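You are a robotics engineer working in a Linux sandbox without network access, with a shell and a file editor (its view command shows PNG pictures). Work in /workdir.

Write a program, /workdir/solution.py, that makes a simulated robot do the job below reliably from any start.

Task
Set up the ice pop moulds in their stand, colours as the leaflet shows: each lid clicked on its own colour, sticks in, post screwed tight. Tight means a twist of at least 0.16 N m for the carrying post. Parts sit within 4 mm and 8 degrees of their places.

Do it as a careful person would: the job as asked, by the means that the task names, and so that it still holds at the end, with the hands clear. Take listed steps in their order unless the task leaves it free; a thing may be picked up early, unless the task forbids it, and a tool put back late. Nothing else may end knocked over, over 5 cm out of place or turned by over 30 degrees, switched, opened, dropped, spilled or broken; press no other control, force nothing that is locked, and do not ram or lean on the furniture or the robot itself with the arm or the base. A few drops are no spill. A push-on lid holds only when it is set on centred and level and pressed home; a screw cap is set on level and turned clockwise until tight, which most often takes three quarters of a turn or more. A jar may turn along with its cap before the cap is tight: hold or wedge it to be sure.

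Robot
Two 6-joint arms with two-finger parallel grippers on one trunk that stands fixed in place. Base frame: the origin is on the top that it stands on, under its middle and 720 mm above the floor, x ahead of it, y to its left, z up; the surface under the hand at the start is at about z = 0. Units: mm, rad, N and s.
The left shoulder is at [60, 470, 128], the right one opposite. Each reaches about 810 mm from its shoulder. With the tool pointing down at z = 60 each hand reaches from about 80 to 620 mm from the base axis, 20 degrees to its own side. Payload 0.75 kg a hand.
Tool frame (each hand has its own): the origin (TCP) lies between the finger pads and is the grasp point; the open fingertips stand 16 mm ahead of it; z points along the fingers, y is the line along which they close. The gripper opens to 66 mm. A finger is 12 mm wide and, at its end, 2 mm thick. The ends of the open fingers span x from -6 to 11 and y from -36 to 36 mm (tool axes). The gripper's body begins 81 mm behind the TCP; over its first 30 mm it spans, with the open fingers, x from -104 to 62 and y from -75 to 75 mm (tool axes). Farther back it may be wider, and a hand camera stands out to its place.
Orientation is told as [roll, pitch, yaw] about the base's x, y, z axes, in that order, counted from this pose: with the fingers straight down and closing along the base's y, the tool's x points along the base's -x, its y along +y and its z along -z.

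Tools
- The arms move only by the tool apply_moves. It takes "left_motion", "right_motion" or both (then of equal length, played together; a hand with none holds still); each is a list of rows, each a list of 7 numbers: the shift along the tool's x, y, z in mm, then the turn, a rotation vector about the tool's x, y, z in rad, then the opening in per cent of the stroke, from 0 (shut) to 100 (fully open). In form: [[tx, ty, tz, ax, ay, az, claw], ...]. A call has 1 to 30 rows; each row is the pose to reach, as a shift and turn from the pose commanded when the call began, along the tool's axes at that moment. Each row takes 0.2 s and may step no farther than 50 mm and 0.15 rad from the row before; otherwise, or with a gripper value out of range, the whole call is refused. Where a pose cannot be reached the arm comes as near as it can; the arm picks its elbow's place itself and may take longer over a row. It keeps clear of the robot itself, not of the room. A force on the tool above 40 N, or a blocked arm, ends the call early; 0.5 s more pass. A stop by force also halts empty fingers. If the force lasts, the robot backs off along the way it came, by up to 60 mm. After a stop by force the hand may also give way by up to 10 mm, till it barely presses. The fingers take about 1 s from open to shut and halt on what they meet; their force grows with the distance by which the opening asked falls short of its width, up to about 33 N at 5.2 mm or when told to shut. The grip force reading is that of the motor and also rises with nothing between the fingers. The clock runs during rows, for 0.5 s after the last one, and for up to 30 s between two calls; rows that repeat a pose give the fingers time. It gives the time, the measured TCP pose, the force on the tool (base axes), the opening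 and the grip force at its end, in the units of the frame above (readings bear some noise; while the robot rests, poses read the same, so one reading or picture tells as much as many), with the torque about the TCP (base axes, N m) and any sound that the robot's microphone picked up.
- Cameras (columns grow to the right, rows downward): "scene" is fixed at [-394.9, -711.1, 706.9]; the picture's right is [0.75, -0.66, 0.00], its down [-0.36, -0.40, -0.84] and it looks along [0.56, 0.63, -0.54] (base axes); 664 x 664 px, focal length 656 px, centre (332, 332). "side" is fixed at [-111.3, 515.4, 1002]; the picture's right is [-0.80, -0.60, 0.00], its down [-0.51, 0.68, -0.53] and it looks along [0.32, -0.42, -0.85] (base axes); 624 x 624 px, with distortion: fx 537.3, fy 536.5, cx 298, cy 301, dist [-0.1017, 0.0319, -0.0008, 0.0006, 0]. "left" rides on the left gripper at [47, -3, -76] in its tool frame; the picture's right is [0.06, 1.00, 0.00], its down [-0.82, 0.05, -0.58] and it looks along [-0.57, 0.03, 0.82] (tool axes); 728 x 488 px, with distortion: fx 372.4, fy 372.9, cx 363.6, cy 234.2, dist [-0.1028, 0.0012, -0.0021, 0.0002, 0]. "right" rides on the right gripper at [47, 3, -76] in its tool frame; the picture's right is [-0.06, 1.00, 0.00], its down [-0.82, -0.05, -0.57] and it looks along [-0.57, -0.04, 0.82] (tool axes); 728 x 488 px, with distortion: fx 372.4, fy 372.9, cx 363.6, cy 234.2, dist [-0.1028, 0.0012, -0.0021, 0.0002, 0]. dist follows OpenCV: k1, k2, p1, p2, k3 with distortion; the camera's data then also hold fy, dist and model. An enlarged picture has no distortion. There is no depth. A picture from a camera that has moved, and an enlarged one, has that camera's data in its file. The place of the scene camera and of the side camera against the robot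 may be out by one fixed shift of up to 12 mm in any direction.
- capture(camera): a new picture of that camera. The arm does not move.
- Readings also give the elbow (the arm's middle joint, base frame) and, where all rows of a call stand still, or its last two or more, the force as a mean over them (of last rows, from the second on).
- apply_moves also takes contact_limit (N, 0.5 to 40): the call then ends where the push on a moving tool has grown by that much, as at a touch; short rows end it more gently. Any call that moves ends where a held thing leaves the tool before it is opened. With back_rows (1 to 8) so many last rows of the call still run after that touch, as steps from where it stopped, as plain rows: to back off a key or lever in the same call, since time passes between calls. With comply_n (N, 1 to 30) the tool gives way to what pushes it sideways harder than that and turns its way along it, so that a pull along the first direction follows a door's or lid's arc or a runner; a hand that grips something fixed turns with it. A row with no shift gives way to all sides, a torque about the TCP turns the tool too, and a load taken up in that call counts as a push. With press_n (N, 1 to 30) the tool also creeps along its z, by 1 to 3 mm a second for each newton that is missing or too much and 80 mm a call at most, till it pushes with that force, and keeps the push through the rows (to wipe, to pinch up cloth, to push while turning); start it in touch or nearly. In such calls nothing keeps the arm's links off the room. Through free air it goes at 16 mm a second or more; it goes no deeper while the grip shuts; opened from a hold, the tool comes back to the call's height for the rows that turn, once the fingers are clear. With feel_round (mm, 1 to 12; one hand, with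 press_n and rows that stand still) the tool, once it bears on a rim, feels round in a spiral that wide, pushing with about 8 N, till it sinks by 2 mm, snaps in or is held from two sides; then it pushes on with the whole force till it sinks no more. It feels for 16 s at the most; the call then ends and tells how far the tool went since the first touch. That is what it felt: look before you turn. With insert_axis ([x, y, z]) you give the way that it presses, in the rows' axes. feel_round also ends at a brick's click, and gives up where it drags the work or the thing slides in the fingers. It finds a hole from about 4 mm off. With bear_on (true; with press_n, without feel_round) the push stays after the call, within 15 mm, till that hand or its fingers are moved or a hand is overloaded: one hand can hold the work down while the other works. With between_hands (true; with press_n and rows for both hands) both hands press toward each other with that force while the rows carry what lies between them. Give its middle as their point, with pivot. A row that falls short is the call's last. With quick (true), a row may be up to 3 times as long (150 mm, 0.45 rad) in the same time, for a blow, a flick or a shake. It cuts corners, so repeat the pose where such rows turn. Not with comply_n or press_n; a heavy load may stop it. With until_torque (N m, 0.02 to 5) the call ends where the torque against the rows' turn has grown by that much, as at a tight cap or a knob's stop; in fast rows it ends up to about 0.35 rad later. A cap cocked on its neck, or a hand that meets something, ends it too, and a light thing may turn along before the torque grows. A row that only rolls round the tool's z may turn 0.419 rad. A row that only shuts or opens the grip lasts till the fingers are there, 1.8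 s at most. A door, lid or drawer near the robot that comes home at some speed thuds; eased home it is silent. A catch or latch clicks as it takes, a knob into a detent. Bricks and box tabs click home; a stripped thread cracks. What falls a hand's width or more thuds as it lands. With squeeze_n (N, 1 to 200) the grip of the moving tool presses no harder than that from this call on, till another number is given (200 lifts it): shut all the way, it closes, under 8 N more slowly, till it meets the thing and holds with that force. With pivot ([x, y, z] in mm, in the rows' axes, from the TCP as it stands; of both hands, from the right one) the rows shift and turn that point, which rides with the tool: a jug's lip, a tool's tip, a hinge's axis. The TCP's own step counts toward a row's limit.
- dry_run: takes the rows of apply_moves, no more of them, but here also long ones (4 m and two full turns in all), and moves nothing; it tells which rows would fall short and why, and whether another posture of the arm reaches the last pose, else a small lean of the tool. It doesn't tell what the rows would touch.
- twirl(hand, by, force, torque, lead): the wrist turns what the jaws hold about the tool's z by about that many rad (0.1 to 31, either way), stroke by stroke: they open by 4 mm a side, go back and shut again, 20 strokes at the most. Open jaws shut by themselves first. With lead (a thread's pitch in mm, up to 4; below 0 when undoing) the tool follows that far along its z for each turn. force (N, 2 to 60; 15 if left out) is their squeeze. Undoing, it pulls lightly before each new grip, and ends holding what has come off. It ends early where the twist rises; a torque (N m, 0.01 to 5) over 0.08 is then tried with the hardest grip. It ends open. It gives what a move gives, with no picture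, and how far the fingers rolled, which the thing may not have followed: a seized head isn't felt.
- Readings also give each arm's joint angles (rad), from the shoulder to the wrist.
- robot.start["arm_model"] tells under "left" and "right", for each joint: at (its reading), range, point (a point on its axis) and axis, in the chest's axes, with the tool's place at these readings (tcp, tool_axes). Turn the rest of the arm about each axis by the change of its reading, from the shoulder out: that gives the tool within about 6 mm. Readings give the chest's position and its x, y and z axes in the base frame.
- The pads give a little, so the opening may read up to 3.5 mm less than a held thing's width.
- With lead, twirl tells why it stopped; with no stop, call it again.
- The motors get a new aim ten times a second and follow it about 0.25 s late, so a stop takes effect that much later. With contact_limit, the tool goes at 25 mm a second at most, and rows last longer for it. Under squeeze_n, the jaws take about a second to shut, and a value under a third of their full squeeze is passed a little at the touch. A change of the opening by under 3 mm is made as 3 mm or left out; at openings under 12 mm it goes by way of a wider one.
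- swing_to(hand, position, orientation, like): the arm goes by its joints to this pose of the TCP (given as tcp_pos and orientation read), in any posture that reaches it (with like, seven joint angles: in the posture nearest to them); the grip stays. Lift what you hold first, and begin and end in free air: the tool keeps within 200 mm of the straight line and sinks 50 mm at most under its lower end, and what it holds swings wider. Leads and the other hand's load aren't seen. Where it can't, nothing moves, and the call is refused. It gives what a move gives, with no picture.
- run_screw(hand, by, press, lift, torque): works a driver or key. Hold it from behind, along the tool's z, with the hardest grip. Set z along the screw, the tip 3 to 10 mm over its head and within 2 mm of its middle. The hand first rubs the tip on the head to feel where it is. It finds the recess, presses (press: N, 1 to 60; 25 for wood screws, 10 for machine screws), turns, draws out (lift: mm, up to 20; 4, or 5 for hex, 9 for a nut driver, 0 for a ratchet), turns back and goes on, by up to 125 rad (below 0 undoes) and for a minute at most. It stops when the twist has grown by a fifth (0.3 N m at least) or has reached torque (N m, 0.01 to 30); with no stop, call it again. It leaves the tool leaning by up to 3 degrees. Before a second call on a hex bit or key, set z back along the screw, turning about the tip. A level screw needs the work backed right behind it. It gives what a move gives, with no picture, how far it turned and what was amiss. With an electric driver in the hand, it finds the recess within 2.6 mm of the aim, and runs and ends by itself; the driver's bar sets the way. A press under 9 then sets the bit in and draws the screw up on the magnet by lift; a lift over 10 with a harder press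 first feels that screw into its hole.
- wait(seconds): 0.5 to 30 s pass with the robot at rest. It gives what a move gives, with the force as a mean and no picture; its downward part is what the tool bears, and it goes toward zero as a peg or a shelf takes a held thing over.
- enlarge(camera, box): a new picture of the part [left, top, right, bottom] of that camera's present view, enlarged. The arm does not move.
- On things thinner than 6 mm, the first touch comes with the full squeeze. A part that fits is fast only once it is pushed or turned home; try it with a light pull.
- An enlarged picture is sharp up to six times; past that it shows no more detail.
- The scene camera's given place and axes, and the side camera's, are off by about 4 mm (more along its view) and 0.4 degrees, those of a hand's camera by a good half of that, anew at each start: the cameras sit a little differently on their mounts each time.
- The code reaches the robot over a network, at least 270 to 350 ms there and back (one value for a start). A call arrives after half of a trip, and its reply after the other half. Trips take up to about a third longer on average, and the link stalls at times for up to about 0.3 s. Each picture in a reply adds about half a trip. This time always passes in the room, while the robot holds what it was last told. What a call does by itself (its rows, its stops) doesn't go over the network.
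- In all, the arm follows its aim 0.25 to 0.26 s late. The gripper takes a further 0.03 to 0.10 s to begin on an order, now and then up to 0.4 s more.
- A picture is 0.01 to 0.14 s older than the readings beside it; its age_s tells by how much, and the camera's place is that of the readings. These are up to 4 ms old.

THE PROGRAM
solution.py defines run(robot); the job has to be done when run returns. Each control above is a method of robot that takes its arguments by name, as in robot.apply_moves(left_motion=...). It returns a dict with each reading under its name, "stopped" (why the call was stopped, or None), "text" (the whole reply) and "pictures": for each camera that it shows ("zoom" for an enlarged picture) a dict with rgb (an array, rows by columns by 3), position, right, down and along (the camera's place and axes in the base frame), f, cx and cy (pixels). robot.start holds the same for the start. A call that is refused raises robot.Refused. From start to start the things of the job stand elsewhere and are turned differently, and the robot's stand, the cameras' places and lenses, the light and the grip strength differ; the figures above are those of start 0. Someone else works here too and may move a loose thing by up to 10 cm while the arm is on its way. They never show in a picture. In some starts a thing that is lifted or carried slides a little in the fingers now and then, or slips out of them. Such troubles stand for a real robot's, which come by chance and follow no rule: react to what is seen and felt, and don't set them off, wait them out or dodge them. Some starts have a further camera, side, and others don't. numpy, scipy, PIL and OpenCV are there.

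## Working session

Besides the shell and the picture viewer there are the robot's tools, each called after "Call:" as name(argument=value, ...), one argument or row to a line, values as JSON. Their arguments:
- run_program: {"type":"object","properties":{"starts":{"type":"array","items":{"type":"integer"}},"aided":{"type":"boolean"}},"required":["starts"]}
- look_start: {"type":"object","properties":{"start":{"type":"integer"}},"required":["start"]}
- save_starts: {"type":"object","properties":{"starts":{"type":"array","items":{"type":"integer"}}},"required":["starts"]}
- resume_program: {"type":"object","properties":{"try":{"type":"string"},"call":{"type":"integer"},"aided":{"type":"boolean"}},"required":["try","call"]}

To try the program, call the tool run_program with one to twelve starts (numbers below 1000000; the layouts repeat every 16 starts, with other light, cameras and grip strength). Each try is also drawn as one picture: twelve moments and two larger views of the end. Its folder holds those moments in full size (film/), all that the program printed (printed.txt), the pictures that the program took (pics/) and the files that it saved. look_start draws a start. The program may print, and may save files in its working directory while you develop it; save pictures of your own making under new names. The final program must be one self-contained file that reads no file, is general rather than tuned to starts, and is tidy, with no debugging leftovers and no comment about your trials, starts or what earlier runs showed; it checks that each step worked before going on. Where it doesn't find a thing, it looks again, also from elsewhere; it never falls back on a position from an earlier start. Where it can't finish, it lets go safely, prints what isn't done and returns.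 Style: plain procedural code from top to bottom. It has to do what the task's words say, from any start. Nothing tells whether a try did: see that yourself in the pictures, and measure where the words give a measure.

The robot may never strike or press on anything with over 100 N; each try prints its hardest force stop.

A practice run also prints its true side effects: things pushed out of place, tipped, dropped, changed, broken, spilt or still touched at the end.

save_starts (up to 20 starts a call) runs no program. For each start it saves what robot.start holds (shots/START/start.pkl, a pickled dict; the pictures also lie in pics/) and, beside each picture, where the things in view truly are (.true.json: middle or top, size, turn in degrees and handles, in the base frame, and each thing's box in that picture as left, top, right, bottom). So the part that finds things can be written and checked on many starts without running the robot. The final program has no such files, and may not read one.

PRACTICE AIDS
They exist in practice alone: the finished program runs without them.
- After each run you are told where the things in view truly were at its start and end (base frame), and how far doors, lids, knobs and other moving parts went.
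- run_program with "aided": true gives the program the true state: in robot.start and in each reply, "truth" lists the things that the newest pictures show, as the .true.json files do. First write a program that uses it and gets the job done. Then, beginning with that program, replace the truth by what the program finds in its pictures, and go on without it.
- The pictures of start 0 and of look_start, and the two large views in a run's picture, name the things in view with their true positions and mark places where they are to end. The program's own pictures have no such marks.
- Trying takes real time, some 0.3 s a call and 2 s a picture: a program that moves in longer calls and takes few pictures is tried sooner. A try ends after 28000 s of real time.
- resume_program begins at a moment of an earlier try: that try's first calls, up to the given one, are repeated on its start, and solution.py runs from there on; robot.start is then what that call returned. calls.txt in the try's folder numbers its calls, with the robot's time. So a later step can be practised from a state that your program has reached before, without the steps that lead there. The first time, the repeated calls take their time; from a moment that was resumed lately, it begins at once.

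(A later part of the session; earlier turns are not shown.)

```bash
cd /workdir && cat src/f_find.py src/g_travel.py
```

```text
# ---------------------------------------------------------------- finding things

CELL = 3.0
TABLE = np.stack(np.meshgrid(np.arange(-60, 700, CELL), np.arange(-630, 630, CELL), [0.0]), -1)[:, :, 0]


def screens_for(view, but=()):
    """What may hide things in a view: the fingers and the other known things."""
    screens = [(t["form"], t["T"], 2.0) for name, t in things.items() if name not in but]
    if view["camera"] in HANDS:
        screens.append((finger_shape(round(view["width"])), view["tool"], 1.0))
    return screens


def middle_of(name):
    return apply(things[name]["T"], things[name]["form"]["middle"])


def overhead_edges(views, z):
    """The views' edges, laid onto the level plane at height z and averaged."""
    total, weight = 0, 0.7
    for view in views:
        P = TABLE + (0, 0, z)
        near = norm(P - view["T"][:3, 3], axis=2) < (600 if view["camera"] in HANDS else 2000)
        seen = cv2.erode((visible(view, P) * near).astype(np.float32), np.ones((5, 5)))[..., None]
        total = total + edge_tensor(lookup(lab_map(view), pixels(view, P))) * seen
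        weight = weight + seen
    return cv2.GaussianBlur(total / weight, (0, 0), 1.0)


def flat_candidates(views, form, z, count):
    """The poses on the table at which the edges of a shape's top, at height z, fit the views best."""
    A = overhead_edges(views, z)
    ends = form["ends"][(abs(form["ends"][:, :, 2] - z) < 0.1).all(1)]
    X = np.vstack([np.linspace(a, b, int(norm(a - b) / CELL) + 1) for a, b in ends])
    N = np.vstack([np.tile(unit(np.cross(UP, b - a)), (int(norm(a - b) / CELL) + 1, 1)) for a, b in ends])
    half = int(norm(X[:, :2], axis=1).max() / CELL) + 2
    best, best_yaw = np.full(A.shape[:2], -1.0), np.zeros(A.shape[:2])
    for yaw in np.radians(np.arange(0, 360, 3)):
        at = (X @ rot_z(yaw).T / CELL + half).round().astype(int)
        score = 0
        for k in range(3):
            kernel = np.zeros((2 * half + 1,) * 2, np.float32)
            np.add.at(kernel, (at[:, 1], at[:, 0]), edge_strength(np.eye(3)[k], N @ rot_z(yaw).T) / len(X))
            score = score + cv2.filter2D(A[..., k], -1, kernel, borderType=cv2.BORDER_CONSTANT)
        best_yaw = np.where(score > best, yaw, best_yaw)
        best = np.maximum(score, best)
    found = []
    for _ in range(count):
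        i, j = np.unravel_index(best.argmax(), best.shape)
        found.append(flat(*TABLE[i, j, :2], best_yaw[i, j]))
        best[max(i - 5, 0):i + 6, max(j - 5, 0):j + 6] = -1
    return found


def fit_alone(view, name, form, T, sigma, colour=None, coarse=True):
    """Fit a thing in one view; sigma is (sideways, up, tilt, turn), about its middle."""
    side, up, tilt, turn = sigma
    return fit([view], form, colour, T, shift(*apply(T, form["middle"])), (side, side, up, tilt, tilt, turn),
               [screens_for(view, [name])], coarse)


def find_flat(views, name, form, z):
    """Find a grey thing with a flat top anywhere on the table; it gives the best fit."""
    fits = []
    for T in flat_candidates(views, form, z, 3):
        P = apply(T, form["corners"])
        for view in sorted(views, key=lambda v: -visible(v, P).sum() / norm(v["T"][:3, 3] - T[:3, 3]) ** 0.5)[:3]:
            fits.append(fit_alone(view, name, form, T, (5, 1, 0.005, 0.03)))
    return max(fits, key=lambda f: f["quality"] * f["seen"] ** 0.5)


def weight_in(view, P, but=()):
    """How much a view tells about the points P: nothing where they are hidden, little from afar."""
    eye = view["T"][:3, 3]
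    weight = visible(view, P) * np.clip(330 / norm(P - eye, axis=-1), 0, 1) ** 2
    if weight.any():
        weight *= ~hidden(eye, P.reshape(-1, 3), screens_for(view, but)).reshape(weight.shape)
    return weight


def colours_at(views, P, colours, but=()):
    """How much of each colour the views show at the points P."""
    total, weight = np.zeros((len(colours),) + P.shape[:-1]), 0.15
    for view in views:
        w = weight_in(view, P, but)
        if w.any():
            total += [w * at_points(view, colour_map(view, colour), P) for colour in colours]
            weight = weight + w
    return total / weight


def best_views(views, name, T, form, count):
    P = apply(T, form["skin"][::len(form["skin"]) // 30 + 1])
    return sorted(views, key=lambda view: -weight_in(view, P, [name]).sum())[:count]


def find_leaflet(views):
    """Find the leaflet by its plan of the stand; it gives the pose, the colours in the slots' order and how sure they are."""
    spot, steps = np.array([500.0, 0, 0]), np.array([8, 8, 0.17])
    for counts in ((16, 55, 3), (4, 4, 5)):
        grid = spot + steps * np.array(list(itertools.product(*[range(-n, n + 1) for n in counts])))
        cells = PANEL - PANEL[6] * (1, 1, 0)
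        P = np.einsum("nij,kj->nki", Rotation.from_euler("z", grid[:, 2]).as_matrix(), cells) + grid[:, None] * (1, 1, 0)
        seen = colours_at(views, P, COLOURS + ("dark",), things)
        best = (seen[:6, :, :6].max(2).sum(0) + seen[6, :, 6]).argmax()
        spot, steps = grid[best], steps / 4
    T = flat(*spot) @ shift(*PANEL[6] * (-1, -1, 0))
    near = best_views(views, "leaflet", T, FORMS["leaflet"], 5)
    T = fit(near, FORMS["leaflet"], None, T, flat(*spot), (4, 4, 0.5, 0.002, 0.002, 0.05), [screens_for(v) for v in near])["T"]
    seen = seen[:6, best, :6]
    order = max(itertools.permutations(range(6)), key=lambda order: seen[order, range(6)].sum())
    return T, [COLOURS[k] for k in order], seen[order, range(6)].min()


def patches(view, colour, ease=0.0):
    """The convex outlines of the patches of a colour."""
    mask = (colour_map(view, colour, ease) > 0.5).astype(np.uint8)
    for step in (cv2.MORPH_OPEN, cv2.MORPH_CLOSE):
        mask = cv2.morphologyEx(mask, step, np.ones((3, 3)))
    contours = cv2.findContours(mask * clear_map(view), cv2.RETR_EXTERNAL, cv2.CHAIN_APPROX_SIMPLE)[0]
    return [cv2.convexHull(c).astype(np.float32) for c in contours if cv2.contourArea(c) > 40]


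def vivid_and_pale_patches(view, colour):
    """The patches of a colour, and those that grow by much when glare is allowed for."""
    vivid = patches(view, colour)
    return vivid + [pale for pale in patches(view, colour, 0.1) if not any(
        cv2.intersectConvexConvex(pale, patch)[0] > 0.75 * cv2.contourArea(pale) for patch in vivid)]


def centroid(polygon):
    m = cv2.moments(polygon)
    return np.array([m["m10"], m["m01"]]) / max(m["m00"], 1e-6)


def supports(view, u, height, but):
    """The levels on which a thing might rest whose middle, that high over its foot, is seen at the pixel u."""
    levels = np.arange(110.0, 0, -1)
    feet = at_height(view, np.tile(u, (len(levels), 1)), levels + height) - (0, 0, height + 0.5)
    inside = np.zeros(len(levels), bool)
    for name, thing in things.items():
        if name not in but and thing["kind"] not in ("robot", "leaflet"):
            P = apply(inv(thing["T"]), feet)
            for planes in thing["form"]["bulk"]:
                inside |= (P @ planes[:, :3].T + planes[:, 3]).max(1) < 0
    return [0.0] + list(levels[inside][:1])


def guesses(view, name, kind, colour, fallen):
    """Resting poses of a thing whose coloured part would look like a patch in the view, each with its likeness."""
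    form, out = FORMS[kind], []
    rests = RESTS[kind][:1] if kind == "lid" and not fallen else RESTS[kind]
    for patch, rest in itertools.product(vivid_and_pale_patches(view, colour), rests):
        paint = apply(rest, form["paint"])
        middle = (paint.min(0) + paint.max(0)) / 2
        area, u = cv2.contourArea(patch), centroid(patch)
        for floor in supports(view, u, middle[2], [name]) if fallen else [0.0]:
            spot = at_height(view, u, floor + middle[2])[0]
            if not (-90 < spot[0] < WALL and abs(spot[1]) < 680):
                continue
            found = []
            for yaw in np.radians(np.arange(0, 180 if abs(rest[2, 2]) > 0.999 else 360, 12)):
                T = pose(rot_z(yaw), spot) @ shift(*-middle)
                hull = cv2.convexHull(pixels(view, apply(T, paint)).astype(np.float32))
                size = cv2.contourArea(hull)
                if not 0.4 < area / size < 2.5:
                    break
                off = u - centroid(hull)
                common = cv2.intersectConvexConvex(hull + off.astype(np.float32), patch)[0]
                found.append((min(common / (area + size - common), 1), shift(*at_height(view, u + off, spot[2])[0] - spot) @ T @ rest))
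            out += sorted(found, key=lambda f: -f[0])[:1]
    return [(likeness, T) for likeness, T in out if likeness > 0.55]


def agreement(views, name, kind, colour, T):
    """How well the views bear out a thing at the pose T: about 1 if it is there."""
    score, count = 0, 8
    for view in views:
        edge = outline(view, FORMS[kind], T, screens_for(view, [name]), 80)
        if len(edge["X"]) >= 4:
            u, n = edge_pixels(view, (inv(view["T"]) @ T)[None], edge)
            score += outline_score(view, edge, u, n, colour, 1.5)[0]
            count += len(edge["X"])
    return score / count


def head_guesses(views, name, kind, colour, fallen):
    """Poses of a lying post or stick with its thick end where the views agree on its colour."""
    rest = RESTS[kind][0]
    head = apply(rest, (0, 0, dict(post=111, stick=86)[kind]))
    peaks = []
    for floor in (0, 23, 41, PLATE) if fallen else (0,):
        P = TABLE[::2, ::2] + (0, 0, floor + head[2])
        share = cv2.GaussianBlur(colours_at(views, P, [colour], [name])[0], (0, 0), 1.2)
        share -= 0.7 * cv2.blur(share, (13, 13))
        top = (share == cv2.dilate(share, np.ones((7, 7)))) & (share > 0.2)
        peaks += zip(share[top] - 0.002 * floor, P[top])
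    out = []
    for _, spot in sorted(peaks, key=lambda peak: -peak[0])[:5]:
        near = sorted(views, key=lambda view: -weight_in(view, spot + circle(40, 0), [name]).sum())[:3]
        poses = [pose(rot_z(yaw), spot) @ shift(*-head) @ rest for yaw in np.radians(np.arange(0, 360, 6))]
        out.append(max(poses, key=lambda T: agreement(near, name, kind, colour, T)))
    return out


def painted_guesses(views, name, kind, colour, fallen):
    """The likeliest few poses of a coloured part."""
    found = [guess for view in views for guess in guesses(view, name, kind, colour, fallen)]
    if not found:
        return []
    paint = FORMS[kind]["paint"]
    core = 0.3 * paint.mean(0) + 0.7 * paint[::len(paint) // 12]
    filled = colours_at(views, np.array([apply(T, core) for _, T in found]), [colour], [name])[0].mean(1)
    out = []
    for k in np.argsort(-filled * [likeness ** 2 for likeness, _ in found])[:12]:
        T = found[k][1]
        if filled[k] > 0.35 and all(norm(T[:3, 3] - U[:3, 3]) > 8 or angle(T[:3, 2], U[:3, 2]) > 0.3 for U in out):
            out.append(T)
    return out[:4]


def could_rest(name, kind, T):
    """Whether a part could lie so: not in the table or the robot, and flat unless it leans on something."""
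    form = FORMS[kind]
    lowest = apply(T, form["corners"])[:, 2].min()
    if lowest < -6 or gap(form, T, FORMS["robot"], np.eye(4)) < -14:
        return False
    if lowest < 8 and min(angle(T[2, :3], rest[2, :3]) for rest in RESTS[kind]) < 0.12 or kind == "post" and lowest < 8:
        return True
    return min(gap(form, T, t["form"], t["T"]) for other, t in things.items() if other != name) < 4


def right_way_up(view, name, T):
    """Whether a lid that lies level shows the shading of its plug just if it is taken to be upside down."""
    rings = [ring(20 + d, 8.3 + d, 17 if T[2, 2] > 0 else 4) for d in np.arange(-2, 2.6, 0.5)]
    P = apply(T, [np.linspace(R, np.roll(R, 1, 0), 6).reshape(-1, 3) for R in rings])
    light = at_points(view, lab_map(view)[..., 0], P)
    steps = (np.ptp(light, axis=0) / (light.mean(0) + 10))[weight_in(view, P[4], [name]) > 0]
    return abs(T[2, 2]) < 0.8 or (len(steps) > 8 and np.median(steps) > 0.07) == (T[2, 2] < 0)


def find_loose(views, name, kind, colour, fallen=False):
    """Find a loose part; it gives the pose and how well the views agree with it."""
    form, best = FORMS[kind], (None, 0.0)
    for T in (painted_guesses if colour in HUES else head_guesses)(views, name, kind, colour, fallen):
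        near = best_views(views, name, T, form, 4)
        fits = [fit_alone(near[0], name, form, T, (3, 1, 0.01, 0.15), colour),
                fit(near[:3], form, colour, T, shift(*apply(T, form["middle"])), (6, 6, 8, 0.25, 0.25, 0.25),
                    [screens_for(view, [name]) for view in near])]
        for found, trust in zip(fits, (1.0, 0.85 if colour in HUES else 0.7)):
            if kind == "lid" and fallen and not right_way_up(near[0], name, found["T"]):
                trust *= 0.6
            if could_rest(name, kind, found["T"]):
                best = max(best, (found["T"], trust * agreement(near, name, kind, colour, found["T"])), key=lambda b: b[1])
        if best[1] > 1.05 and not fallen:
            break
    return best


# ---------------------------------------------------------------- getting about

WALL = 690.0


def clearance(hand, T, opening, load=None, but=(), load_but=()):
    """The least gap between the things and a hand at the pose T, with its forearm and its load (form, grip)."""
    form = hand_shape(round(opening))
    corners = apply(T, form["corners"])
    forearm = np.linspace(*elbow_and_wrist(hand, joints_for(hand, T)), 12)
    least = min(30.0, 3 * corners[:, 2].min(), WALL - corners[:, 0].max())
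    for name, thing in things.items():
        if name in but:
            continue
        least = min(least, gap(form, T, thing["form"], thing["T"]))
        if forearm[:, 2].min() < 330:
            least = min(least, distance(thing["form"], thing["T"], forearm, 65.0) - 35)
        if load and name not in load_but:
            least = min(least, gap(load[0], T @ load[1], thing["form"], thing["T"]))
    return least


def load_of(hand):
    name = arms[hand]["holds"]
    return (things[name]["form"], arms[hand]["grip"]) if name else None


def clearance_now(hand, T):
    arm = arms[hand]
    return clearance(hand, T, max(arm["width"], arm["claw"]), load_of(hand), [n for n in things if rides_on(n, arm["holds"])])


def raised(hand, T, height):
    """The pose above T at which the hand and its load pass over that height, drawn in until it can be reached."""
    load = load_of(hand)
    low = apply(T, hand_shape(66)["corners"])[:, 2].min()
    if load:
        low = min(low, apply(T @ load[1], load[0]["corners"])[:, 2].min())
    T = shift(0, 0, max(height - low, 0)) @ T
    for _ in range(30):
        q = joints_for(hand, T)
        if leeway(hand, q) > 0:
            break
        out = np.array([np.cos(q[0]), np.sin(q[0]), 0])
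        T = shift(*out * (-8 if q[2] < 1.5 else 8)) @ T
    return np.clip(q, LOWEST + arms[hand]["offset"], HIGHEST + arms[hand]["offset"])


def path_margin(hand, path, enough):
    """By how much a joint path keeps clear beyond what is asked: 15 mm, or near its ends what they have."""
    ends = [forward(hand, q) for q in (path[0], path[-1])]
    at_ends = [clearance_now(hand, T) for T in ends]
    worst = np.inf
    for a, b in zip(path, path[1:]):
        count = int(abs(b - a) @ (500, 500, 400, 200, 200, 120) / 25) + 1
        for q in np.linspace(a, b, count + 1)[1:]:
            T = forward(hand, q)
            asked = min([15] + [c - 2 + 0.1 * norm(T[:3, 3] - E[:3, 3]) for c, E in zip(at_ends, ends)])
            worst = min(worst, clearance_now(hand, T) - asked)
            if worst < enough:
                return worst
    return worst


def go(robot, hand, T):
    """Go to a pose by a way that keeps clear of all known things and passes over loose ones."""
    here, start, goal = tool(hand), joints(hand), joints_for(hand, T)
    ways = [[raised(hand, here, h), raised(hand, T, h)] for h in (125, 165, 210, 270)]
    if norm(here[:2, 3] - T[:2, 3]) < (45 if min(here[2, 3], T[2, 3]) < 125 else 90) and abs(goal - start).max() < 0.5:
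        ways.insert(0, [])
    rng = np.random.default_rng(0)
    for _ in range(30):
        via = [shift(*rng.normal(size=2) * 35, 0) @ U for U in (here, blend(here, T, 0.5), T)]
        ways.append([raised(hand, U, rng.uniform(110, 260)) for U in via])
    best, margin = None, -6.0
    for way in ways:
        found = path_margin(hand, [start] + way + [goal], margin)
        if found > margin:
            best, margin = way, found
        if margin >= 0:
            break
    if best is None:
        raise Failed("no clear way for the %s hand" % hand)
    reply = drive(robot, hand, [q for q in best if min(abs(q - start).max(), abs(q - goal).max()) > 0.01] + [goal])
    check_move(hand, reply, T, 25)


def check_move(hand, reply, T, within):
    if reply["stopped"] or norm(tool(hand)[:3, 3] - T[:3, 3]) > within:
        raise Failed("the %s hand did not get there (%s)" % (hand, reply["stopped"]))


def park(robot, hand):
    T = tool_pose(270, 1.15 * SHOULDERS[hand][1], 270)
    if norm(tool(hand)[:3, 3] - T[:3, 3]) > 40:
        go(robot, hand, T)


def travel(robot, hand, T):
    """Go to a pose once the other hand is out of the way."""
    park(robot, HANDS[1 - HANDS.index(hand)])
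    go(robot, hand, T)


@functools.lru_cache(None)
def lookouts(hand):
    """Tool poses, high over the table, from which a hand's camera can look."""
    inward = -np.sign(SHOULDERS[hand][1])
    poses = []
    for r, turn, z, yaw, pitch in itertools.product((220, 310, 400, 480), range(-30, 101, 18), (190, 300),
                                                    range(-135, 136, 45), (-0.4, 0.0, 0.35)):
        a = inward * np.radians(turn)
        x, y = SHOULDERS[hand][:2] + r * np.array([np.cos(a), np.sin(a)])
        T = tool_pose(x, y, z, a + np.radians(yaw), pitch)
        if leeway(hand, joints_for(hand, T)) > 0.05 and apply(T, hand_shape(66)["corners"])[:, 0].max() < 370 + 0.55 * z:
            poses.append(T)
    return np.array(poses)


def sight(view, P):
    """How well a hand's camera, like that of the view, would see the points P from each lookout."""
    hand = view["camera"]
    cameras = lookouts(hand) @ arms[hand]["mount"]
    way = P[None] - cameras[:, None, :3, 3]
    length = norm(way, axis=2)
    Q = way @ cameras[:, :3, :3]
    seen = lookup(clear_map(view), project(view, Q)) * (Q[..., 2] > 0.6 * length)
    return seen * np.clip((640 - length) / 320, 0, 1) * np.clip(-way[..., 2] / length / 0.35 - 1.2, 0, 1)


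def look_out(robot, hand, value):
    """Take a picture from the best-valued lookout that is clear and can be reached."""
    if not arms[hand]["holds"]:
        arms[hand]["claw"] = STROKE
    for k in np.argsort(-value)[:60]:
        if clearance_now(hand, lookouts(hand)[k]) > 29:
            travel(robot, hand, lookouts(hand)[k])
            return k, look(robot, hand)
    raise Failed("no place to look from")
```

```bash
cd /workdir && cat src/h_survey.py src/i_plan.py
```

```text
# ---------------------------------------------------------------- calibration and survey

SURE = dict(mould=0.65, lid=0.65, post=0.65, stick=0.8)
LOOSE_PARTS = [(c + " " + kind, kind, c) for kind in ("mould", "lid") for c in COLOURS] + [("post", "post", "dark")]


def calibrate_mount(view):
    """Find where a hand's camera sits, from the edges of the fingers in its picture."""
    hand = view["camera"]
    tips = shape([finger(view["width"], side, FINGER_TIP) for side in (-1, 1)])
    knuckles = shape([finger(view["width"], side, ((-14, -5, 40, 8, 60), (-70, -15, 40, 0, 60))) for side in (-1, 1)])
    found = fit([view], tips, "dark", view["tool"], view["T"], (1.6, 1.6, 3.5, 0.003, 0.003, 0.003),
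                [[(knuckles, view["tool"], 0)]])
    if found["quality"] > 0.7:
        arms[hand]["mount"] = inv(found["T"]) @ view["T"]
        open_views[hand] = correct_view(view)
    return found["quality"] > 0.7


def sight_stand(view):
    """Fit the stand in a view whose camera may be some degrees off."""
    form, T = FORMS["stand"], things["stand"]["T"]
    fingers = screens_for(view, things)
    pivot = view["tool"] @ shift(0, 0, -HAND_LENGTH)
    fits = []
    for spread in (0.012, 0.03, 0.06):
        rough = fit([view], form, None, T, pivot, (8, 8, 8, spread, spread, spread), [fingers])
        fits.append(fit([view], form, None, rough["T"], rough["T"] @ shift(0, 0, PLATE), (4, 4, 4, 0.04, 0.04, 0.04),
                        [fingers], False))
        if fits[-1]["quality"] > 0.8:
            break
    return max(fits, key=lambda f: f["count"] * f["quality"])


def solve_offsets(sightings):
    """The joints' offsets and the stand's place that explain the sightings (view, pose in the camera, weights)."""
    T = things["stand"]["T"]
    begin = np.r_[T[:2, 3], heading(T), np.zeros(12)]
    spread = np.r_[12, 12, 0.03, np.full(12, 0.05)]
    top = shift(0, 0, PLATE)

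    def residuals(x):
        out = [(x - begin) / spread]
        for view, C, W in sightings:
            hand = view["camera"]
            seen = forward(hand, view["read"] + x[3:].reshape(2, 6)[HANDS.index(hand)]) @ arms[hand]["mount"] @ C
            out.append(W @ untwist(inv(flat(*x[:3]) @ top) @ seen @ top))
        return np.concatenate(out)

    x = least_squares(residuals, np.r_[begin[:3], arms["left"]["offset"], arms["right"]["offset"]],
                      x_scale=spread, loss="soft_l1", f_scale=2).x
    things["stand"]["T"] = flat(*x[:3])
    for hand, offset in zip(HANDS, x[3:].reshape(2, 6)):
        arms[hand]["offset"] = offset


def calibrate_arms(robot):
    """Look at the stand from unlike postures and work out how far each joint's reading is off."""
    sightings, views = [], []
    for hand in HANDS:
        postures = np.array([joints_for(hand, T) for T in lookouts(hand)])
        novelty, good = np.ones(len(postures)), 0
        for _ in range(9):
            marks = apply(things["stand"]["T"], [(x, y, PLATE) for x in (-130, -60, 0, 60, 130) for y in (-65, 0, 65)])
            k, view = look_out(robot, hand, sight(open_views[hand], marks).mean(1) * novelty)
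            novelty *= 1 - 0.9 * np.exp(-norm((postures - postures[k]) * (2, 1.5, 1.5, 1, 1, 0.8), axis=1) ** 2 / 1.5)
            found = sight_stand(view)
            views.append(view)
            if found["quality"] > 0.6 and found["count"] > 50:
                spread = inv(found["info"] + np.diag([0.01] * 3 + [100] * 3)) + np.diag([0.6 ** 2] * 3 + [0.003 ** 2] * 3)
                sightings.append((view, inv(view["T"]) @ found["T"], np.linalg.cholesky(inv(spread)).T))
                solve_offsets(sightings)
                good += 1
            if good == 5:
                break
        if good < 3:
            raise Failed("the %s hand's camera cannot make out the stand" % hand)
    return [correct_view(view) for view in views]


def sweep(robot, views, hand, count):
    """Take more pictures with one hand, of the parts of the table that the views show least."""
    P = TABLE[::13, ::13].reshape(-1, 3) + (0, 0, 15)
    P = P[(P[:, 0] < 620) & (abs(P[:, 1]) < 600)]
    P = P[[min(distance(t["form"], t["T"], p[None]) for t in things.values() if t["colour"] is None) > 5 for p in P]]
    table = sight(open_views[hand], P)
    seen = sum(visible(v, P) * ~hidden(v["T"][:3, 3], P, screens_for(v)) * (norm(P - v["T"][:3, 3], axis=1) < 520)
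               for v in views if v["camera"] in HANDS) + np.zeros(len(P))
    for _ in range(count):
        k, view = look_out(robot, hand, table @ 0.3 ** seen)
        views.append(view)
        seen += np.minimum(3 * table[k], 1)
        table[k] = 0


def align_fixed(view):
    """Put a fixed camera's place right by the stand in its picture."""
    T = things["stand"]["T"]
    found = fit([view], FORMS["stand"], None, T, view["T"], (7, 7, 9, 0.005, 0.005, 0.005), [[]])
    if found["quality"] > 0.6:
        fixed_cameras[view["camera"]] = T @ inv(found["T"]) @ view["T"]
    correct_view(view)


def face_stand(views):
    """Turn the stand's frame so that its y points to its front: the side with the blue label, else the nearer one."""
    T = things["stand"]["T"]
    if T[0, 1] > 0:
        T = T @ HALF_TURN
    label = np.array([(x, 72, z) for x in range(-40, 41, 5) for z in (9, 13, 17, 21)])
    near, far = (colours_at(views, apply(U, label), ["blue"], []).mean() for U in (T, T @ HALF_TURN))
    things["stand"]["T"] = T @ HALF_TURN if far > 2 * near + 0.1 else T


def find_the_rest(views):
    """Enter those things that the views show and that are not known yet; it gives the names of the missing ones."""
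    missing = []
    for name, form, z in (("block", FULL_BLOCK, 41), ("tray", FORMS["tray"], 23)):
        if name not in things:
            found = find_flat(views, name, form, z)
            if found["quality"] > 0.75 and found["seen"] > 0.3:
                add_thing(name, name, level(found["T"]))
            else:
                missing.append(name)
    if "block" in things and not guests("block"):
        for name, seat in zip(STICKS, STICK_SEATS):
            add_thing(name, "stick", seat, None, "block")
    for name, kind, colour in LOOSE_PARTS:
        if name not in things:
            T, sure = find_loose(views, name, kind, colour)
            if sure > SURE[kind]:
                add_thing(name, kind, T, colour)
            else:
                missing.append(name)
    return missing


def survey(robot, order):
    """Calibrate the cameras and arms, find all things, and fill in the colours in the order of the slots."""
    set_up_arms(robot.start)
    add_thing("robot", "robot", np.eye(4))
    for hand in HANDS:
        take_aim(robot, hand)
        calibrate_mount(make_view(robot.start["pictures"][hand], hand))
        park(robot, hand)
        if hand not in open_views and not calibrate_mount(look(robot, hand)):
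            raise Failed("the %s hand's camera cannot make out the fingers" % hand)
    fixed = [look(robot, camera) for camera in robot.start["pictures"] if camera not in HANDS]
    found = max((find_flat([view], "stand", FORMS["stand"], PLATE) for view in fixed), key=lambda f: f["quality"] * f["seen"] ** 0.5)
    add_thing("stand", "stand", level(found["T"]))
    views = calibrate_arms(robot)
    for view in fixed:
        align_fixed(view)
    views += fixed
    for count in (4, 3, 3, 3):
        for hand in HANDS[::-1]:
            sweep(robot, views, hand, count)
        if not order:
            T, colours, sure = find_leaflet(views)
            if sure < 0.5:
                continue
            order += colours
            add_thing("leaflet", "leaflet", level(T))
            face_stand(views)
        missing = find_the_rest(views)
        if not missing:
            return
    if not order:
        raise Failed("the leaflet cannot be read")
    for name, kind, colour in LOOSE_PARTS:
        if name in missing:
            add_thing(name, kind, things["stand"]["T"], colour)
            lose(name, True)


# ---------------------------------------------------------------- choosing grips

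GRIP_HEIGHT = dict(mould=86, lid=13, stick=94, post=68)
TIPS_PAST = dict(mould=10, lid=2.8, stick=10, post=7)
SHALLOW = -1.2
WIDTHS = dict(mould=(56, 32), lid=(56, 32), stick=(19.6, 7.8), post=(None, 16))
DEPTH = dict(mould=PLATE - MOULD_SEAT, lid=LID_PLUG, stick=STICK_BLADE, post=3.0)
ENDWISE_COST = dict(mould=0.2, lid=0.2, stick=0.4, post=0.0)
PAD_MIDDLE, SPARE, HOVER, BACK = 4.0, 10.0, 22.0, 50.0
ASKEW = [(lean, turn) for turn in (0, 0.22, -0.22) for lean in (0, 0.14, -0.14)][1:]
ONE_GO = 2.2

setbacks = collections.defaultdict(list)


def held_point(kind, grip):
    """Where the fingers take hold of a part at this pose in the tool's frame."""
    return apply(grip, (0, 0, GRIP_HEIGHT[kind]))


@functools.lru_cache(None)
def grips(kind):
    """The ways to hold a part: (hand, the tool's pose in the part's frame, width, cost)."""
    found = []
    tilts = (52, 60, 68, 76, 90, 110) if kind == "post" else (0, 5, 10, 16, 24, 34, 45, 57, 70, 90, 110, 123, 135, 146, 160, 180)
    for axis, sign, tilt in itertools.product((0, 1), (1, -1), sorted({s * t for t in tilts for s in (1, -1)} - {-180})):
        width = WIDTHS[kind][axis]
        if width is None:
            continue
        R = rot_z(np.pi / 2 * (sign - axis * sign if axis == 0 else 1 - sign)) @ rot_y(np.radians(tilt)) @ FINGERS_DOWN
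        depths = [(TIPS_PAST[kind], ENDWISE_COST[kind] * (axis == 0))]
        if axis == 0 and (kind == "stick" and 40 < abs(tilt) < 60 or kind == "lid" and abs(tilt) > 100):
            depths.append((SHALLOW, 2.0))
        for past, cost in depths:
            G = pose(R, (0, 0, GRIP_HEIGHT[kind])) @ shift(-PAD_MIDDLE, 0, past - 16)
            if gap(hand_shape(round(width + SPARE)), G, FORMS[kind], np.eye(4)) > 1.5:
                found += [(hand, G, width, cost) for hand in HANDS]
    return found


def fitting_cost(hand, kind, G):
    """The cost of fitting a part in this grip: the camera should see its foot, and a lid wants a straight push."""
    camera = G @ arms[hand]["mount"]
    view = dict(open_views[hand], T=camera)
    blind = not in_picture(view, np.array([(0, 0, 0), (0, 0, -15)]), 20).all()
    if kind == "stick":
        return np.inf if blind else 6.0 * (angle(camera[:3, 3], UP) < 0.12)
    return 2.5 * blind + (kind == "lid") * (angle(G[:3, 2], -UP) / 0.24) ** 2


def seat_pose(place):
    """A place is (host, the pose in the host's frame), or with no host a pose on the table."""
    host, T = place
    return things[host]["T"] @ T if host else T


def probes(kind, place, G):
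    """The tool's poses for taking or leaving a part: at it, backed off, and lifted."""
    at = seat_pose(place) @ G
    lift = (DEPTH[kind] if place[0] else 0) + HOVER
    return np.array([at, at @ shift(0, 0, -BACK / 2), at @ shift(0, 0, -BACK), shift(0, 0, lift) @ at])


def reach_cost(hand, tools):
    least = leeway(hand, joints_for(hand, tools)).min(0)
    lean = np.arccos(np.clip(-tools[0, :, 2, 2], -1, 1))
    return np.where((least > 0.02) & (lean < 1.4), 3 * np.maximum(0.2 - least, 0) + (lean / 0.75) ** 2, np.inf)


def setback_cost(name, tools):
    """The cost of those tool poses at which something has gone wrong with this part before."""
    return sum(0.7 * (norm((tools - T) * (100, 100, 100, 1), axis=(1, 2)) < 20) for T in setbacks[name])


def crowding_cost(name, place, hand, G, width, needed=1):
    """The cost of other things coming near the hand at a place, or hiding the place from its camera."""
    kind, but = things[name]["kind"], [other for other in things if rides_on(other, name)]
    marks = apply(seat_pose(place), np.vstack([ring(12, 6, DEPTH[kind] + 3), ring(5, 3, GRIP_HEIGHT[kind])]))
    screens = [(t["form"], t["T"], 1.0) for other, t in things.items() if other not in but]
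    least, shade = 8.0, 0.0
    for T in probes(kind, place, G):
        least = min(least, clearance(hand, T, width + SPARE, None, but))
        if least < needed:
            return np.inf
        shade += hidden((T @ arms[hand]["mount"])[:3, 3], marks, screens).mean()
    return 0.06 * (8 - least) ** 2 + shade


def roomiest_pick(name, hand, G, width):
    """The cost and pose of taking a part in a grip; a loose one may be taken a little askew."""
    kind, place = things[name]["kind"], place_of(name)
    best = crowding_cost(name, place, hand, G, width), G
    point = shift(*held_point(kind, inv(G)))
    for lean, turn in () if place[0] else ASKEW:
        cost = 6 * abs(lean) + 4 * abs(turn)
        askew = G @ point @ pose(rot_x(lean) @ rot_z(turn)) @ inv(point)
        if cost < best[0] and reach_cost(hand, probes(kind, place, askew[None]))[0] < np.inf:
            best = min(best, (cost + crowding_cost(name, place, hand, askew, width), askew), key=lambda b: b[0])
    return best


def both_ways(host, T):
    return [(host, T), (host, T @ HALF_TURN)]


def is_free(place, name):
    """Whether no other part takes up a place."""
    return all(other == name or norm(things[other]["seat"][:3, 3] - place[1][:3, 3]) > 10 for other in guests(place[0]))


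def table_places(name, rests):
    """Free places on the table, between the two arms, where a part can be put down in one of these resting poses."""
    form = things[name]["form"]
    others = [t for other, t in things.items() if other != name]
    spots = list(itertools.product(range(110, 171, 30), range(-120, 121, 30)))
    spots += list(itertools.product((110, 190, 270, 350, 430), (-360, -270, -190, 190, 270, 360)))
    places = []
    for (x, y), rest in itertools.product(spots, rests):
        column = np.array([(x, y, 5.0), (x, y, 50.0)])
        room = min(distance(t["form"], t["T"], column, 90.0) for t in others)
        for yaw in np.radians(np.arange(0, 360, 30)) if room > 30 else ():
            T = flat(x, y, yaw) @ rest
            if room > norm(apply(rest, form["corners"])[:, :2], axis=1).max() + 14 or \
                    min(gap(form, T, t["form"], t["T"]) for t in others) > 14:
                places.append((None, T))
    return places


def cheapest_chain(cost, goals, relay):
    """The cheapest row of (place, grip) entries that leads from the first place to one of the next so many."""
    held, chains = cost[0], [[(0, g)] for g in range(cost.shape[1])]
    best = (np.inf, None)
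    for _ in range(3):
        total = held + cost
        via, arrival = total.argmin(1), total.min(1)
        p = 1 + arrival[1:goals + 1].argmin()
        if arrival[p] < best[0]:
            best = (arrival[p], chains[via[p]] + [(p, via[p])])
        arrival[:goals + 1] = np.inf
        total = arrival[:, None] + cost + relay
        held = total.min(0)
        chains = [chains[via[p]] + [(p, via[p]), (p, g)] for g, p in enumerate(total.argmin(0))]
    return best


def plan(name, goals, relays):
    """The first leg of the best way to bring a part to one of the goals: (cost, hand, grip, width, place), or None."""
    thing = things[name]
    kind = thing["kind"]
    choices = grips(kind) + [(hand, inv(arm["grip"]), arm["span"], 0) for hand, arm in arms.items() if arm["holds"] == name]
    here = place_of(name)
    rests = RESTS[kind][:2] if kind == "lid" and thing["T"][2, 2] < -0.5 else RESTS[kind][:1]
    fitting = np.array([fitting_cost(hand, kind, G) for hand, G, _, _ in choices])
    G, left = np.array([c[1] for c in choices]), np.array([c[0] == "left" for c in choices])
    rows, crowding, picks = [], {}, list(G)
    for places in ([here] + goals, None):
        places = places or [here] + goals + relays + table_places(name, rests)
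        for place in places[len(rows):]:
            row = np.array([c[3] for c in choices]) + (fitting if place[0] and rows else 0)
            row += setback_cost(name, seat_pose(place) @ G)
            row[left] += reach_cost("left", probes(kind, place, G[left]))
            row[~left] += reach_cost("right", probes(kind, place, G[~left]))
            rows.append(row)
        cost = np.array(rows)
        if len(choices) > len(grips(kind)):
            cost[0], cost[0, -1], crowding[0, len(choices) - 1] = np.inf, 0, 0
        for entry, more in crowding.items():
            cost[entry] += more
        while True:
            total, chain = cheapest_chain(cost, len(goals), 1.5)
            unknown = [entry for entry in chain or () if entry not in crowding]
            if not unknown:
                break
            p, g = unknown[0] if unknown[0][0] == 0 else unknown[-1]
            if p == 0:
                crowding[p, g], picks[g] = roomiest_pick(name, *choices[g][:3])
            else:
                crowding[p, g] = crowding_cost(name, places[p], *choices[g][:3])
            cost[p, g] += crowding[p, g]
        if total < ONE_GO:
            break
    if chain:
        (_, g), (p, _) = chain[:2]
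        return total, choices[g][0], picks[g], choices[g][2], places[p]
```

```bash
cd /workdir && cat src/j_watch.py src/k_act.py
```

```text
# ---------------------------------------------------------------- keeping track of things

def looks_of(name):
    """The shape that a thing shows, and the names of the things that make it up."""
    if things[name]["kind"] == "mould" and guests(name):
        return FORMS["capped"], [name] + guests(name)
    return things[name]["form"], [name]


def exposure(hand, T, name):
    """The share of a thing's outline that a hand's camera would see from the tool pose T."""
    arm = arms[hand]
    form, but = looks_of(name)
    view = dict(open_views[hand], T=T @ arm["mount"], tool=T, width=arm["width"])
    screens = screens_for(view, but + [arm["holds"]])
    if arm["holds"]:
        screens.append((things[arm["holds"]]["form"], T @ arm["grip"], 2.0))
    edge = outline(view, form, things[name]["T"], screens, 100)
    return len(edge["X"]) / edge["whole"]


def colours_of(name):
    """The colours to know a thing by; under glare only its edges are left."""
    colour = things[name]["colour"]
    return (colour, None) if colour in HUES else (colour,)


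def refit(view, name, sigma, T=None):
    """Fit a thing anew and, if it was seen well, take over its pose; sigma is (sideways, up, tilt, turn)."""
    thing = things[name]
    form, but = looks_of(name)
    T = thing["T"] if T is None else T
    side, up, tilt, turn = sigma
    top = apply(T, (0, 0, PLATE if name == "stand" else GRIP_HEIGHT.get(thing["kind"], 40)))
    for colour in colours_of(name):
        found = fit([view], form, colour, T, shift(*top), (side, side, up, tilt, tilt, turn), [screens_for(view, but)])
        needed = 0.4 if name == "post" else 0.5 if colour else 0.72 if thing["colour"] else 0.6
        if found["quality"] > needed and found["count"] > 20:
            move_thing(name, found["T"])
            return True
    return False


def sight_thing(view, name, rough):
    """Measure a thing from close by, and its holder along with it; it tells whether the thing is there."""
    thing, host = things[name], things[name]["host"]
    if name in ("stand", "block"):
        return refit(view, name, (4.5, 2, 0.012, 0.02) if rough else (2, 1.5, 0.012, 0.012), level(thing["T"]))
    if host is None:
        return refit(view, name, (6, 3, 0.025, 0.12) if rough else (2, 1.5, 0.02, 0.03))
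    if thing["kind"] == "lid":
        return sight_thing(view, host, rough)
    if thing["kind"] == "post" or host not in ("stand", "block"):
        seen = sight_thing(view, host, rough)
        return (seen or not rough) and refit(view, name, (1.2, 0.6, 0.02, 0.03), things[host]["T"] @ thing["seat"])
    holder = level(things[host]["T"]) if rough else things[host]["T"]
    if not refit(view, name, (4, 2, 0.015, 0.03) if rough else (1.5, 1.2, 0.015, 0.025), holder @ thing["seat"]):
        return False
    found, top = thing["T"], (0, 0, GRIP_HEIGHT[thing["kind"]])
    move_thing(host, shift(*apply(found, top) - apply(holder @ thing["seat"], top)) @ holder)
    move_thing(name, found)
    return True


def sight_load(view, rough):
    """Measure how the held thing sits in the fingers."""
    arm = arms[view["camera"]]
    name = arm["holds"]
    thing = things[name]
    pivot = view["tool"] @ shift(*held_point(thing["kind"], arm["grip"]))
    steady, slid = np.array((1.2, 0.4, 1.2, 0.015, 0.025, 0.015)), np.array((5, 0.8, 5, 0.06, 0.12, 0.06))
    spreads = (steady, slid) if rough else (0.6 * steady, 0.5 * slid, slid)
    for colour, sigma in itertools.product(colours_of(name), spreads):
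        found = fit([view], thing["form"], colour, view["tool"] @ arm["grip"], pivot, sigma, [screens_for(view, [name])])
        if found["quality"] > dict(post=0.4, stick=0.55).get(thing["kind"], 0.68) and found["count"] > 20:
            arm["grip"] = inv(view["tool"]) @ found["T"]
            move_thing(name, found["T"])
            return True
    return False


def is_loose(name):
    thing = things[name]
    return thing["kind"] in RESTS and thing["host"] is None and all(arm["holds"] != name for arm in arms.values())


def strays(view):
    """The colours of those patches on the table that no known thing explains."""
    found = []
    known = [(t["form"], t["T"], 8.0) for t in things.values()]
    for colour in COLOURS:
        for patch in patches(view, colour):
            spot = at_height(view, centroid(patch), 0)
            if cv2.contourArea(patch) > 400 and norm(spot - view["T"][:3, 3]) < 330 and spot[0, 0] > -60 \
                    and not hidden(view["T"][:3, 3], spot, known)[0]:
                found.append(colour)
    return found


def sight_neighbours(view, name):
    """Measure the loose parts round a thing anew; those that have been moved count as lost."""
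    for other in [n for n in things if n != name and is_loose(n) and norm(middle_of(n) - middle_of(name)) < 140]:
        thing = things[other]
        in_view = (weight_in(view, apply(thing["T"], thing["form"]["paint"]), [other]) > 0).mean()
        if in_view > 0.6 and not sight_thing(view, other, True):
            lose(other, False)
    for colour in strays(view):
        for other in [n for n in things if n != name and is_loose(n) and things[n]["colour"] == colour]:
            lose(other, False)


def recall_part(views, name):
    """Enter a lost part again if the views show it."""
    part = lost[name]
    T, sure = find_loose(views, name, part["kind"], part["colour"] or "pale", part["fallen"])
    if sure > SURE[part["kind"]]:
        add_thing(name, part["kind"], T, part["colour"])
        del lost[name]


def nearer_hand(point):
    """The hand to look at a point with: the nearer one, unless it holds something."""
    return min(HANDS, key=lambda hand: norm(point - SHOULDERS[hand]) + 400 * bool(arms[hand]["holds"]))


def look_about(robot, point, count):
    """Look at the table round a point, from one side after another; after each look it yields the views so far."""
    hand = nearer_hand(point)
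    P = np.vstack([circle(r, 15, *point[:2], n=6 + r // 10) for r in (10, 50, 100, 150)])
    table, seen, views = sight(open_views[hand], P), np.zeros(len(P)), []
    for _ in range(count):
        k, view = look_out(robot, hand, table @ 0.4 ** seen)
        views.append(view)
        seen += np.minimum(3 * table[k], 1)
        table[norm(lookouts(hand)[:, :3, 3] - lookouts(hand)[k, :3, 3], axis=1) < 5] = 0
        yield views


def find_again(robot, name):
    """Look for a lost part, first round its last place and then all over the table."""
    lost[name]["searches"] += 1
    for views in look_about(robot, apply(lost[name]["T"], lost[name]["form"]["middle"]), 4):
        if len(views) > 1:
            recall_part(views, name)
        if name not in lost:
            return
    for hand in HANDS:
        if not arms[hand]["holds"]:
            sweep(robot, views, hand, 5)
            recall_part(views + [look(robot, camera) for camera in fixed_cameras], name)
            if name not in lost:
                return
    lost[name]["fallen"] = True
    raise Failed("the %s cannot be found" % name)


def find_holder_again(robot, name):
    """Look for the stand or the block round its last place, and take its contents along."""
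    old = things[name]["T"]
    for views in look_about(robot, old[:3, 3], 4):
        if sight_thing(views[-1], name, True):
            return
        inside = {other: things.pop(other) for other in [n for n in things if n != name and rides_on(n, name)]}
        found = find_flat(views, name, things[name]["form"], PLATE if name == "stand" else 41)
        things.update(inside)
        if found["quality"] > 0.55 and norm(found["T"][:3, 3] - old[:3, 3]) < 150:
            T = level(found["T"])
            move_thing(name, T @ HALF_TURN if name == "stand" and T[:3, 0] @ old[:3, 0] < 0 else T)
            return
    raise Failed("the %s cannot be found" % name)


# ---------------------------------------------------------------- picking and placing

def squared_up(grip, kind):
    """The pose of a part in the tool's frame once the fingers have centred and straightened it; a rim only turns."""
    axis = abs(grip[1, :2]).argmax()
    across = grip[:3, axis] * np.sign(grip[1, axis])
    if kind == "post":
        across = unit(np.array([0, 1, 0]) - grip[1, 2] * grip[:3, 2])
    point = held_point(kind, grip)
    turn = np.cross(across, (0, 1, 0))
    if kind in ("mould", "lid"):
        turn = turn @ grip[:3, 2] * grip[:3, 2]
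    return shift(point[0], 0, point[2]) @ twist(np.r_[0, 0, 0, turn]) @ shift(*-point) @ grip


def holder_of(name):
    return holder_of(things[name]["host"]) if things[name]["host"] else name


def place_of(name):
    host = things[name]["host"]
    return host, inv(things[host]["T"]) @ things[name]["T"] if host else things[name]["T"]


def back_off(robot, hand):
    glide(robot, hand, tool(hand) @ shift(0, 0, -BACK))


def missed(robot, name):
    """Deal with a thing that is not where it was."""
    holder = holder_of(name)
    if holder in ("stand", "block"):
        find_holder_again(robot, holder)
    else:
        lose(name, False)
    return Failed("the %s is not where it was" % name)


def pick(robot, hand, name, G, width):
    thing, arm = things[name], arms[hand]
    kind, opening = thing["kind"], min(width + SPARE, STROKE)
    arm["claw"] = opening
    travel(robot, hand, thing["T"] @ G @ shift(0, 0, -BACK))
    view = look(robot, hand)
    if not sight_thing(view, name, True):
        raise missed(robot, name)
    sight_neighbours(view, name)
    for other in list(lost):
        recall_part([view], other)
    check_room(hand, name, place_of(name), G, width)
    at = thing["T"] @ G
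    if norm(apply(inv(at), tool(hand)[:3, 3])[:2]) > 2.5:
        glide(robot, hand, at @ shift(0, 0, -0.7 * BACK))
    check_move(hand, glide(robot, hand, at), at, 6)
    if not sight_thing(look(robot, hand), name, False):
        back_off(robot, hand)
        raise Failed("the %s is not between the fingers" % name)
    if norm(settle(robot, hand, thing["T"] @ G, held_point(kind, inv(G)), 0.9)) > 3.5:
        back_off(robot, hand)
        raise Failed("the fingers do not come to rest at the %s" % name)
    grip = squared_up(inv(tool(hand)) @ thing["T"], kind)
    set_jaws(robot, hand, 0)
    if not width - 5 < arm["width"] < width + 2:
        set_jaws(robot, hand, opening)
        back_off(robot, hand)
        raise Failed("the fingers did not close on the %s" % name)
    up = shift(0, 0, (DEPTH[kind] if thing["host"] else 0) + HOVER) @ tool(hand)
    arm.update(holds=name, grip=grip, span=width)
    thing["host"] = None
    check_move(hand, glide(robot, hand, up, 12, 0), up, 10)


def over(hand, place, height):
    """The tool's pose that holds its load at that height over a place; for a seat, upright and in line with its mouth."""
    T = seat_pose(place)
    if place[0]:
        mouth = apply(T, (0, 0, DEPTH[things[arms[hand]["holds"]]["kind"]]))
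        T = flat(*mouth[:2], heading(T), T[2, 3])
    return shift(0, 0, height) @ T @ inv(arms[hand]["grip"])


def height_over(hand, place):
    return apply(tool(hand), arms[hand]["grip"][:3, 3])[2] - seat_pose(place)[2, 3]


def peeking(hand, T, name):
    """A pose near T from which the hand's camera sees past its load to a thing."""
    poses = [T @ shift(x, y, 0) for x, y in itertools.product((0, 35, 65), (0, 45, -45, 65, -65))]
    poses = [shift(0, 0, max(T[2, 3] - U[2, 3], 0)) @ U for U in poses]
    worth = [exposure(hand, U, name) - norm(U[:3, 3] - T[:3, 3]) / 400 for U in poses]
    for k in np.argsort(worth)[::-1]:
        if leeway(hand, joints_for(hand, poses[k])) > 0.02 and clearance_now(hand, poses[k]) > 6:
            return poses[k]
    return T


def check_room(hand, name, place, G, width):
    if crowding_cost(name, place, hand, G, width, -1) == np.inf:
        raise Failed("there is no room for that grip on the %s" % name)


def line_up(robot, hand, place, entry):
    """Bring the load's foot just over a place, guided by the hand's camera."""
    arm = arms[hand]
    load = things[arm["holds"]]
    check_room(hand, arm["holds"], place, inv(arm["grip"]), arm["span"])
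    hover = over(hand, place, entry + HOVER)
    covers = place[0] and load["kind"] == "lid"
    travel(robot, hand, peeking(hand, hover, place[0]) if covers else hover)
    for height, rough in ((6, True), (3, False)):
        if load["kind"] == "stick" and not rough:
            view = look_closely(robot, hand, apply(load["T"], np.vstack([load["form"]["corners"], ring(28, 16, -6)])))
        else:
            view = look(robot, hand)
        if not sight_load(view, rough) and place[0]:
            raise Failed("the %s cannot be made out in the hand" % arm["holds"])
        if place[0] and (rough or not covers) and not sight_thing(view, place[0], rough) and rough:
            raise missed(robot, place[0])
        check_room(hand, arm["holds"], place, inv(arm["grip"]), arm["span"])
        if covers and rough:
            travel(robot, hand, over(hand, place, entry + HOVER - 8))
        error = settle(robot, hand, over(hand, place, entry + height), arm["grip"][:3, 3], 1.2 if rough else 0.7)
    if place[0] and (norm(error[:2]) > 3 or abs(error[2]) > 5):
        glide(robot, hand, over(hand, place, entry + HOVER))
        raise Failed("the %s does not come to rest over its place" % arm["holds"])


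def lower(robot, hand, place, height, slack):
    """Lower the load to a height over its place; it tells whether it got there."""
    reply = glide(robot, hand, over(hand, place, height), 10, 0)
    return not reply["stopped"] and height_over(hand, place) < height + slack


def let_go(robot, hand, place):
    arm = arms[hand]
    name, arm["holds"] = arm["holds"], None
    set_jaws(robot, hand, min(arm["span"] + SPARE, STROKE))
    things[name].update(host=place[0], seat=place[1])
    move_thing(name, seat_pose(place))
    back_off(robot, hand)


def press(robot, hand, force):
    """Push straight down with that force."""
    aim = arms[hand]["aim"]
    return send(robot, hand, [aim] * 14, press_n=force, insert_axis=(-aim[2, :3]).tolist())


def click_lid(robot, hand, name, G):
    """Press a lid that lies on its mould with the fingertips, on both sides of its slot, until it clicks."""
    across = G[:3, 1].round()
    ahead = unit(G[:3, 2] - G[:3, 2] @ across * across)
    R = np.c_[np.cross(across, ahead), across, ahead]
    lower_corner = np.array([PAD_MIDDLE + np.clip(-40 * R[2, 0], -5, 5), 0, 16])
    for force, aside in ((24, 0), (27, 3), (27, -3), (30, 0)):
        set_jaws(robot, hand, 0.55 * arms[hand]["span"])
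        T = things[name]["T"] @ pose(R, (0, 0, 22)) @ shift(aside, 0, 0) @ shift(*-lower_corner)
        settle(robot, hand, T, lower_corner)
        del sounds[:]
        press(robot, hand, force)
        back_off(robot, hand)
        if "snap" in sounds:
            return True
        sight_thing(look(robot, hand), name, True)
    return False


def put(robot, hand, place):
    name = arms[hand]["holds"]
    kind = things[name]["kind"]
    entry = DEPTH[kind] if place[0] else 0
    line_up(robot, hand, place, entry)
    del sounds[:]
    steps = dict(mould=(entry - 14, 0), lid=(1,), stick=(entry - 8, 0), post=(-1,))[kind] if place[0] else (-1,)
    for height in steps:
        if not lower(robot, hand, place, height, 4.5 if place[0] else 9):
            glide(robot, hand, over(hand, place, entry + HOVER), 12, 0)
            raise Failed("the %s did not go in" % name)
    if kind == "lid" and place[0]:
        press(robot, hand, 22)
    let_go(robot, hand, place)
    if not sight_thing(look(robot, hand), name, True):
        lose(name, True)
        raise Failed("the %s did not stay in its place" % name)
    if kind == "lid" and place[0] and "snap" not in sounds and not click_lid(robot, hand, name, inv(arms[hand]["grip"])):
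        raise Failed("the %s did not click" % name)


def carry(robot, name, hand, G, width, place):
    """Pick a part, unless it is held already, and put it in a place; the tool's pose at a failure is kept."""
    if arms[hand]["holds"] != name:
        setbacks[name].append(things[name]["T"] @ G)
        pick(robot, hand, name, G, width)
        setbacks[name].pop()
    setbacks[name].append(over(hand, place, 0))
    put(robot, hand, place)
    setbacks[name].pop()


def put_down(robot, hand):
    """Leave what a hand holds at a free place, or failing that right below."""
    arm = arms[hand]
    name = arm["holds"]
    thing = things[name]
    for rest in (RESTS[thing["kind"]][0], resting(thing["form"], *-thing["T"][2, :3])):
        leg = arm["holds"] and plan(name, table_places(name, [rest]), [])
        if leg:
            attempt(carry, robot, name, *leg[1:])
    if arm["holds"]:
        bottom = shift(0, 0, -3 - apply(thing["T"], thing["form"]["corners"])[:, 2].min()) @ tool(hand)
        aims = [command(hand, q - arm["offset"], 0) for q in line(hand, tool(hand), bottom)]
        send(robot, hand, spaced(arm["aim"], aims), contact_limit=12)
        let_go(robot, hand, (None, thing["T"]))
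        lose(name, True)
```

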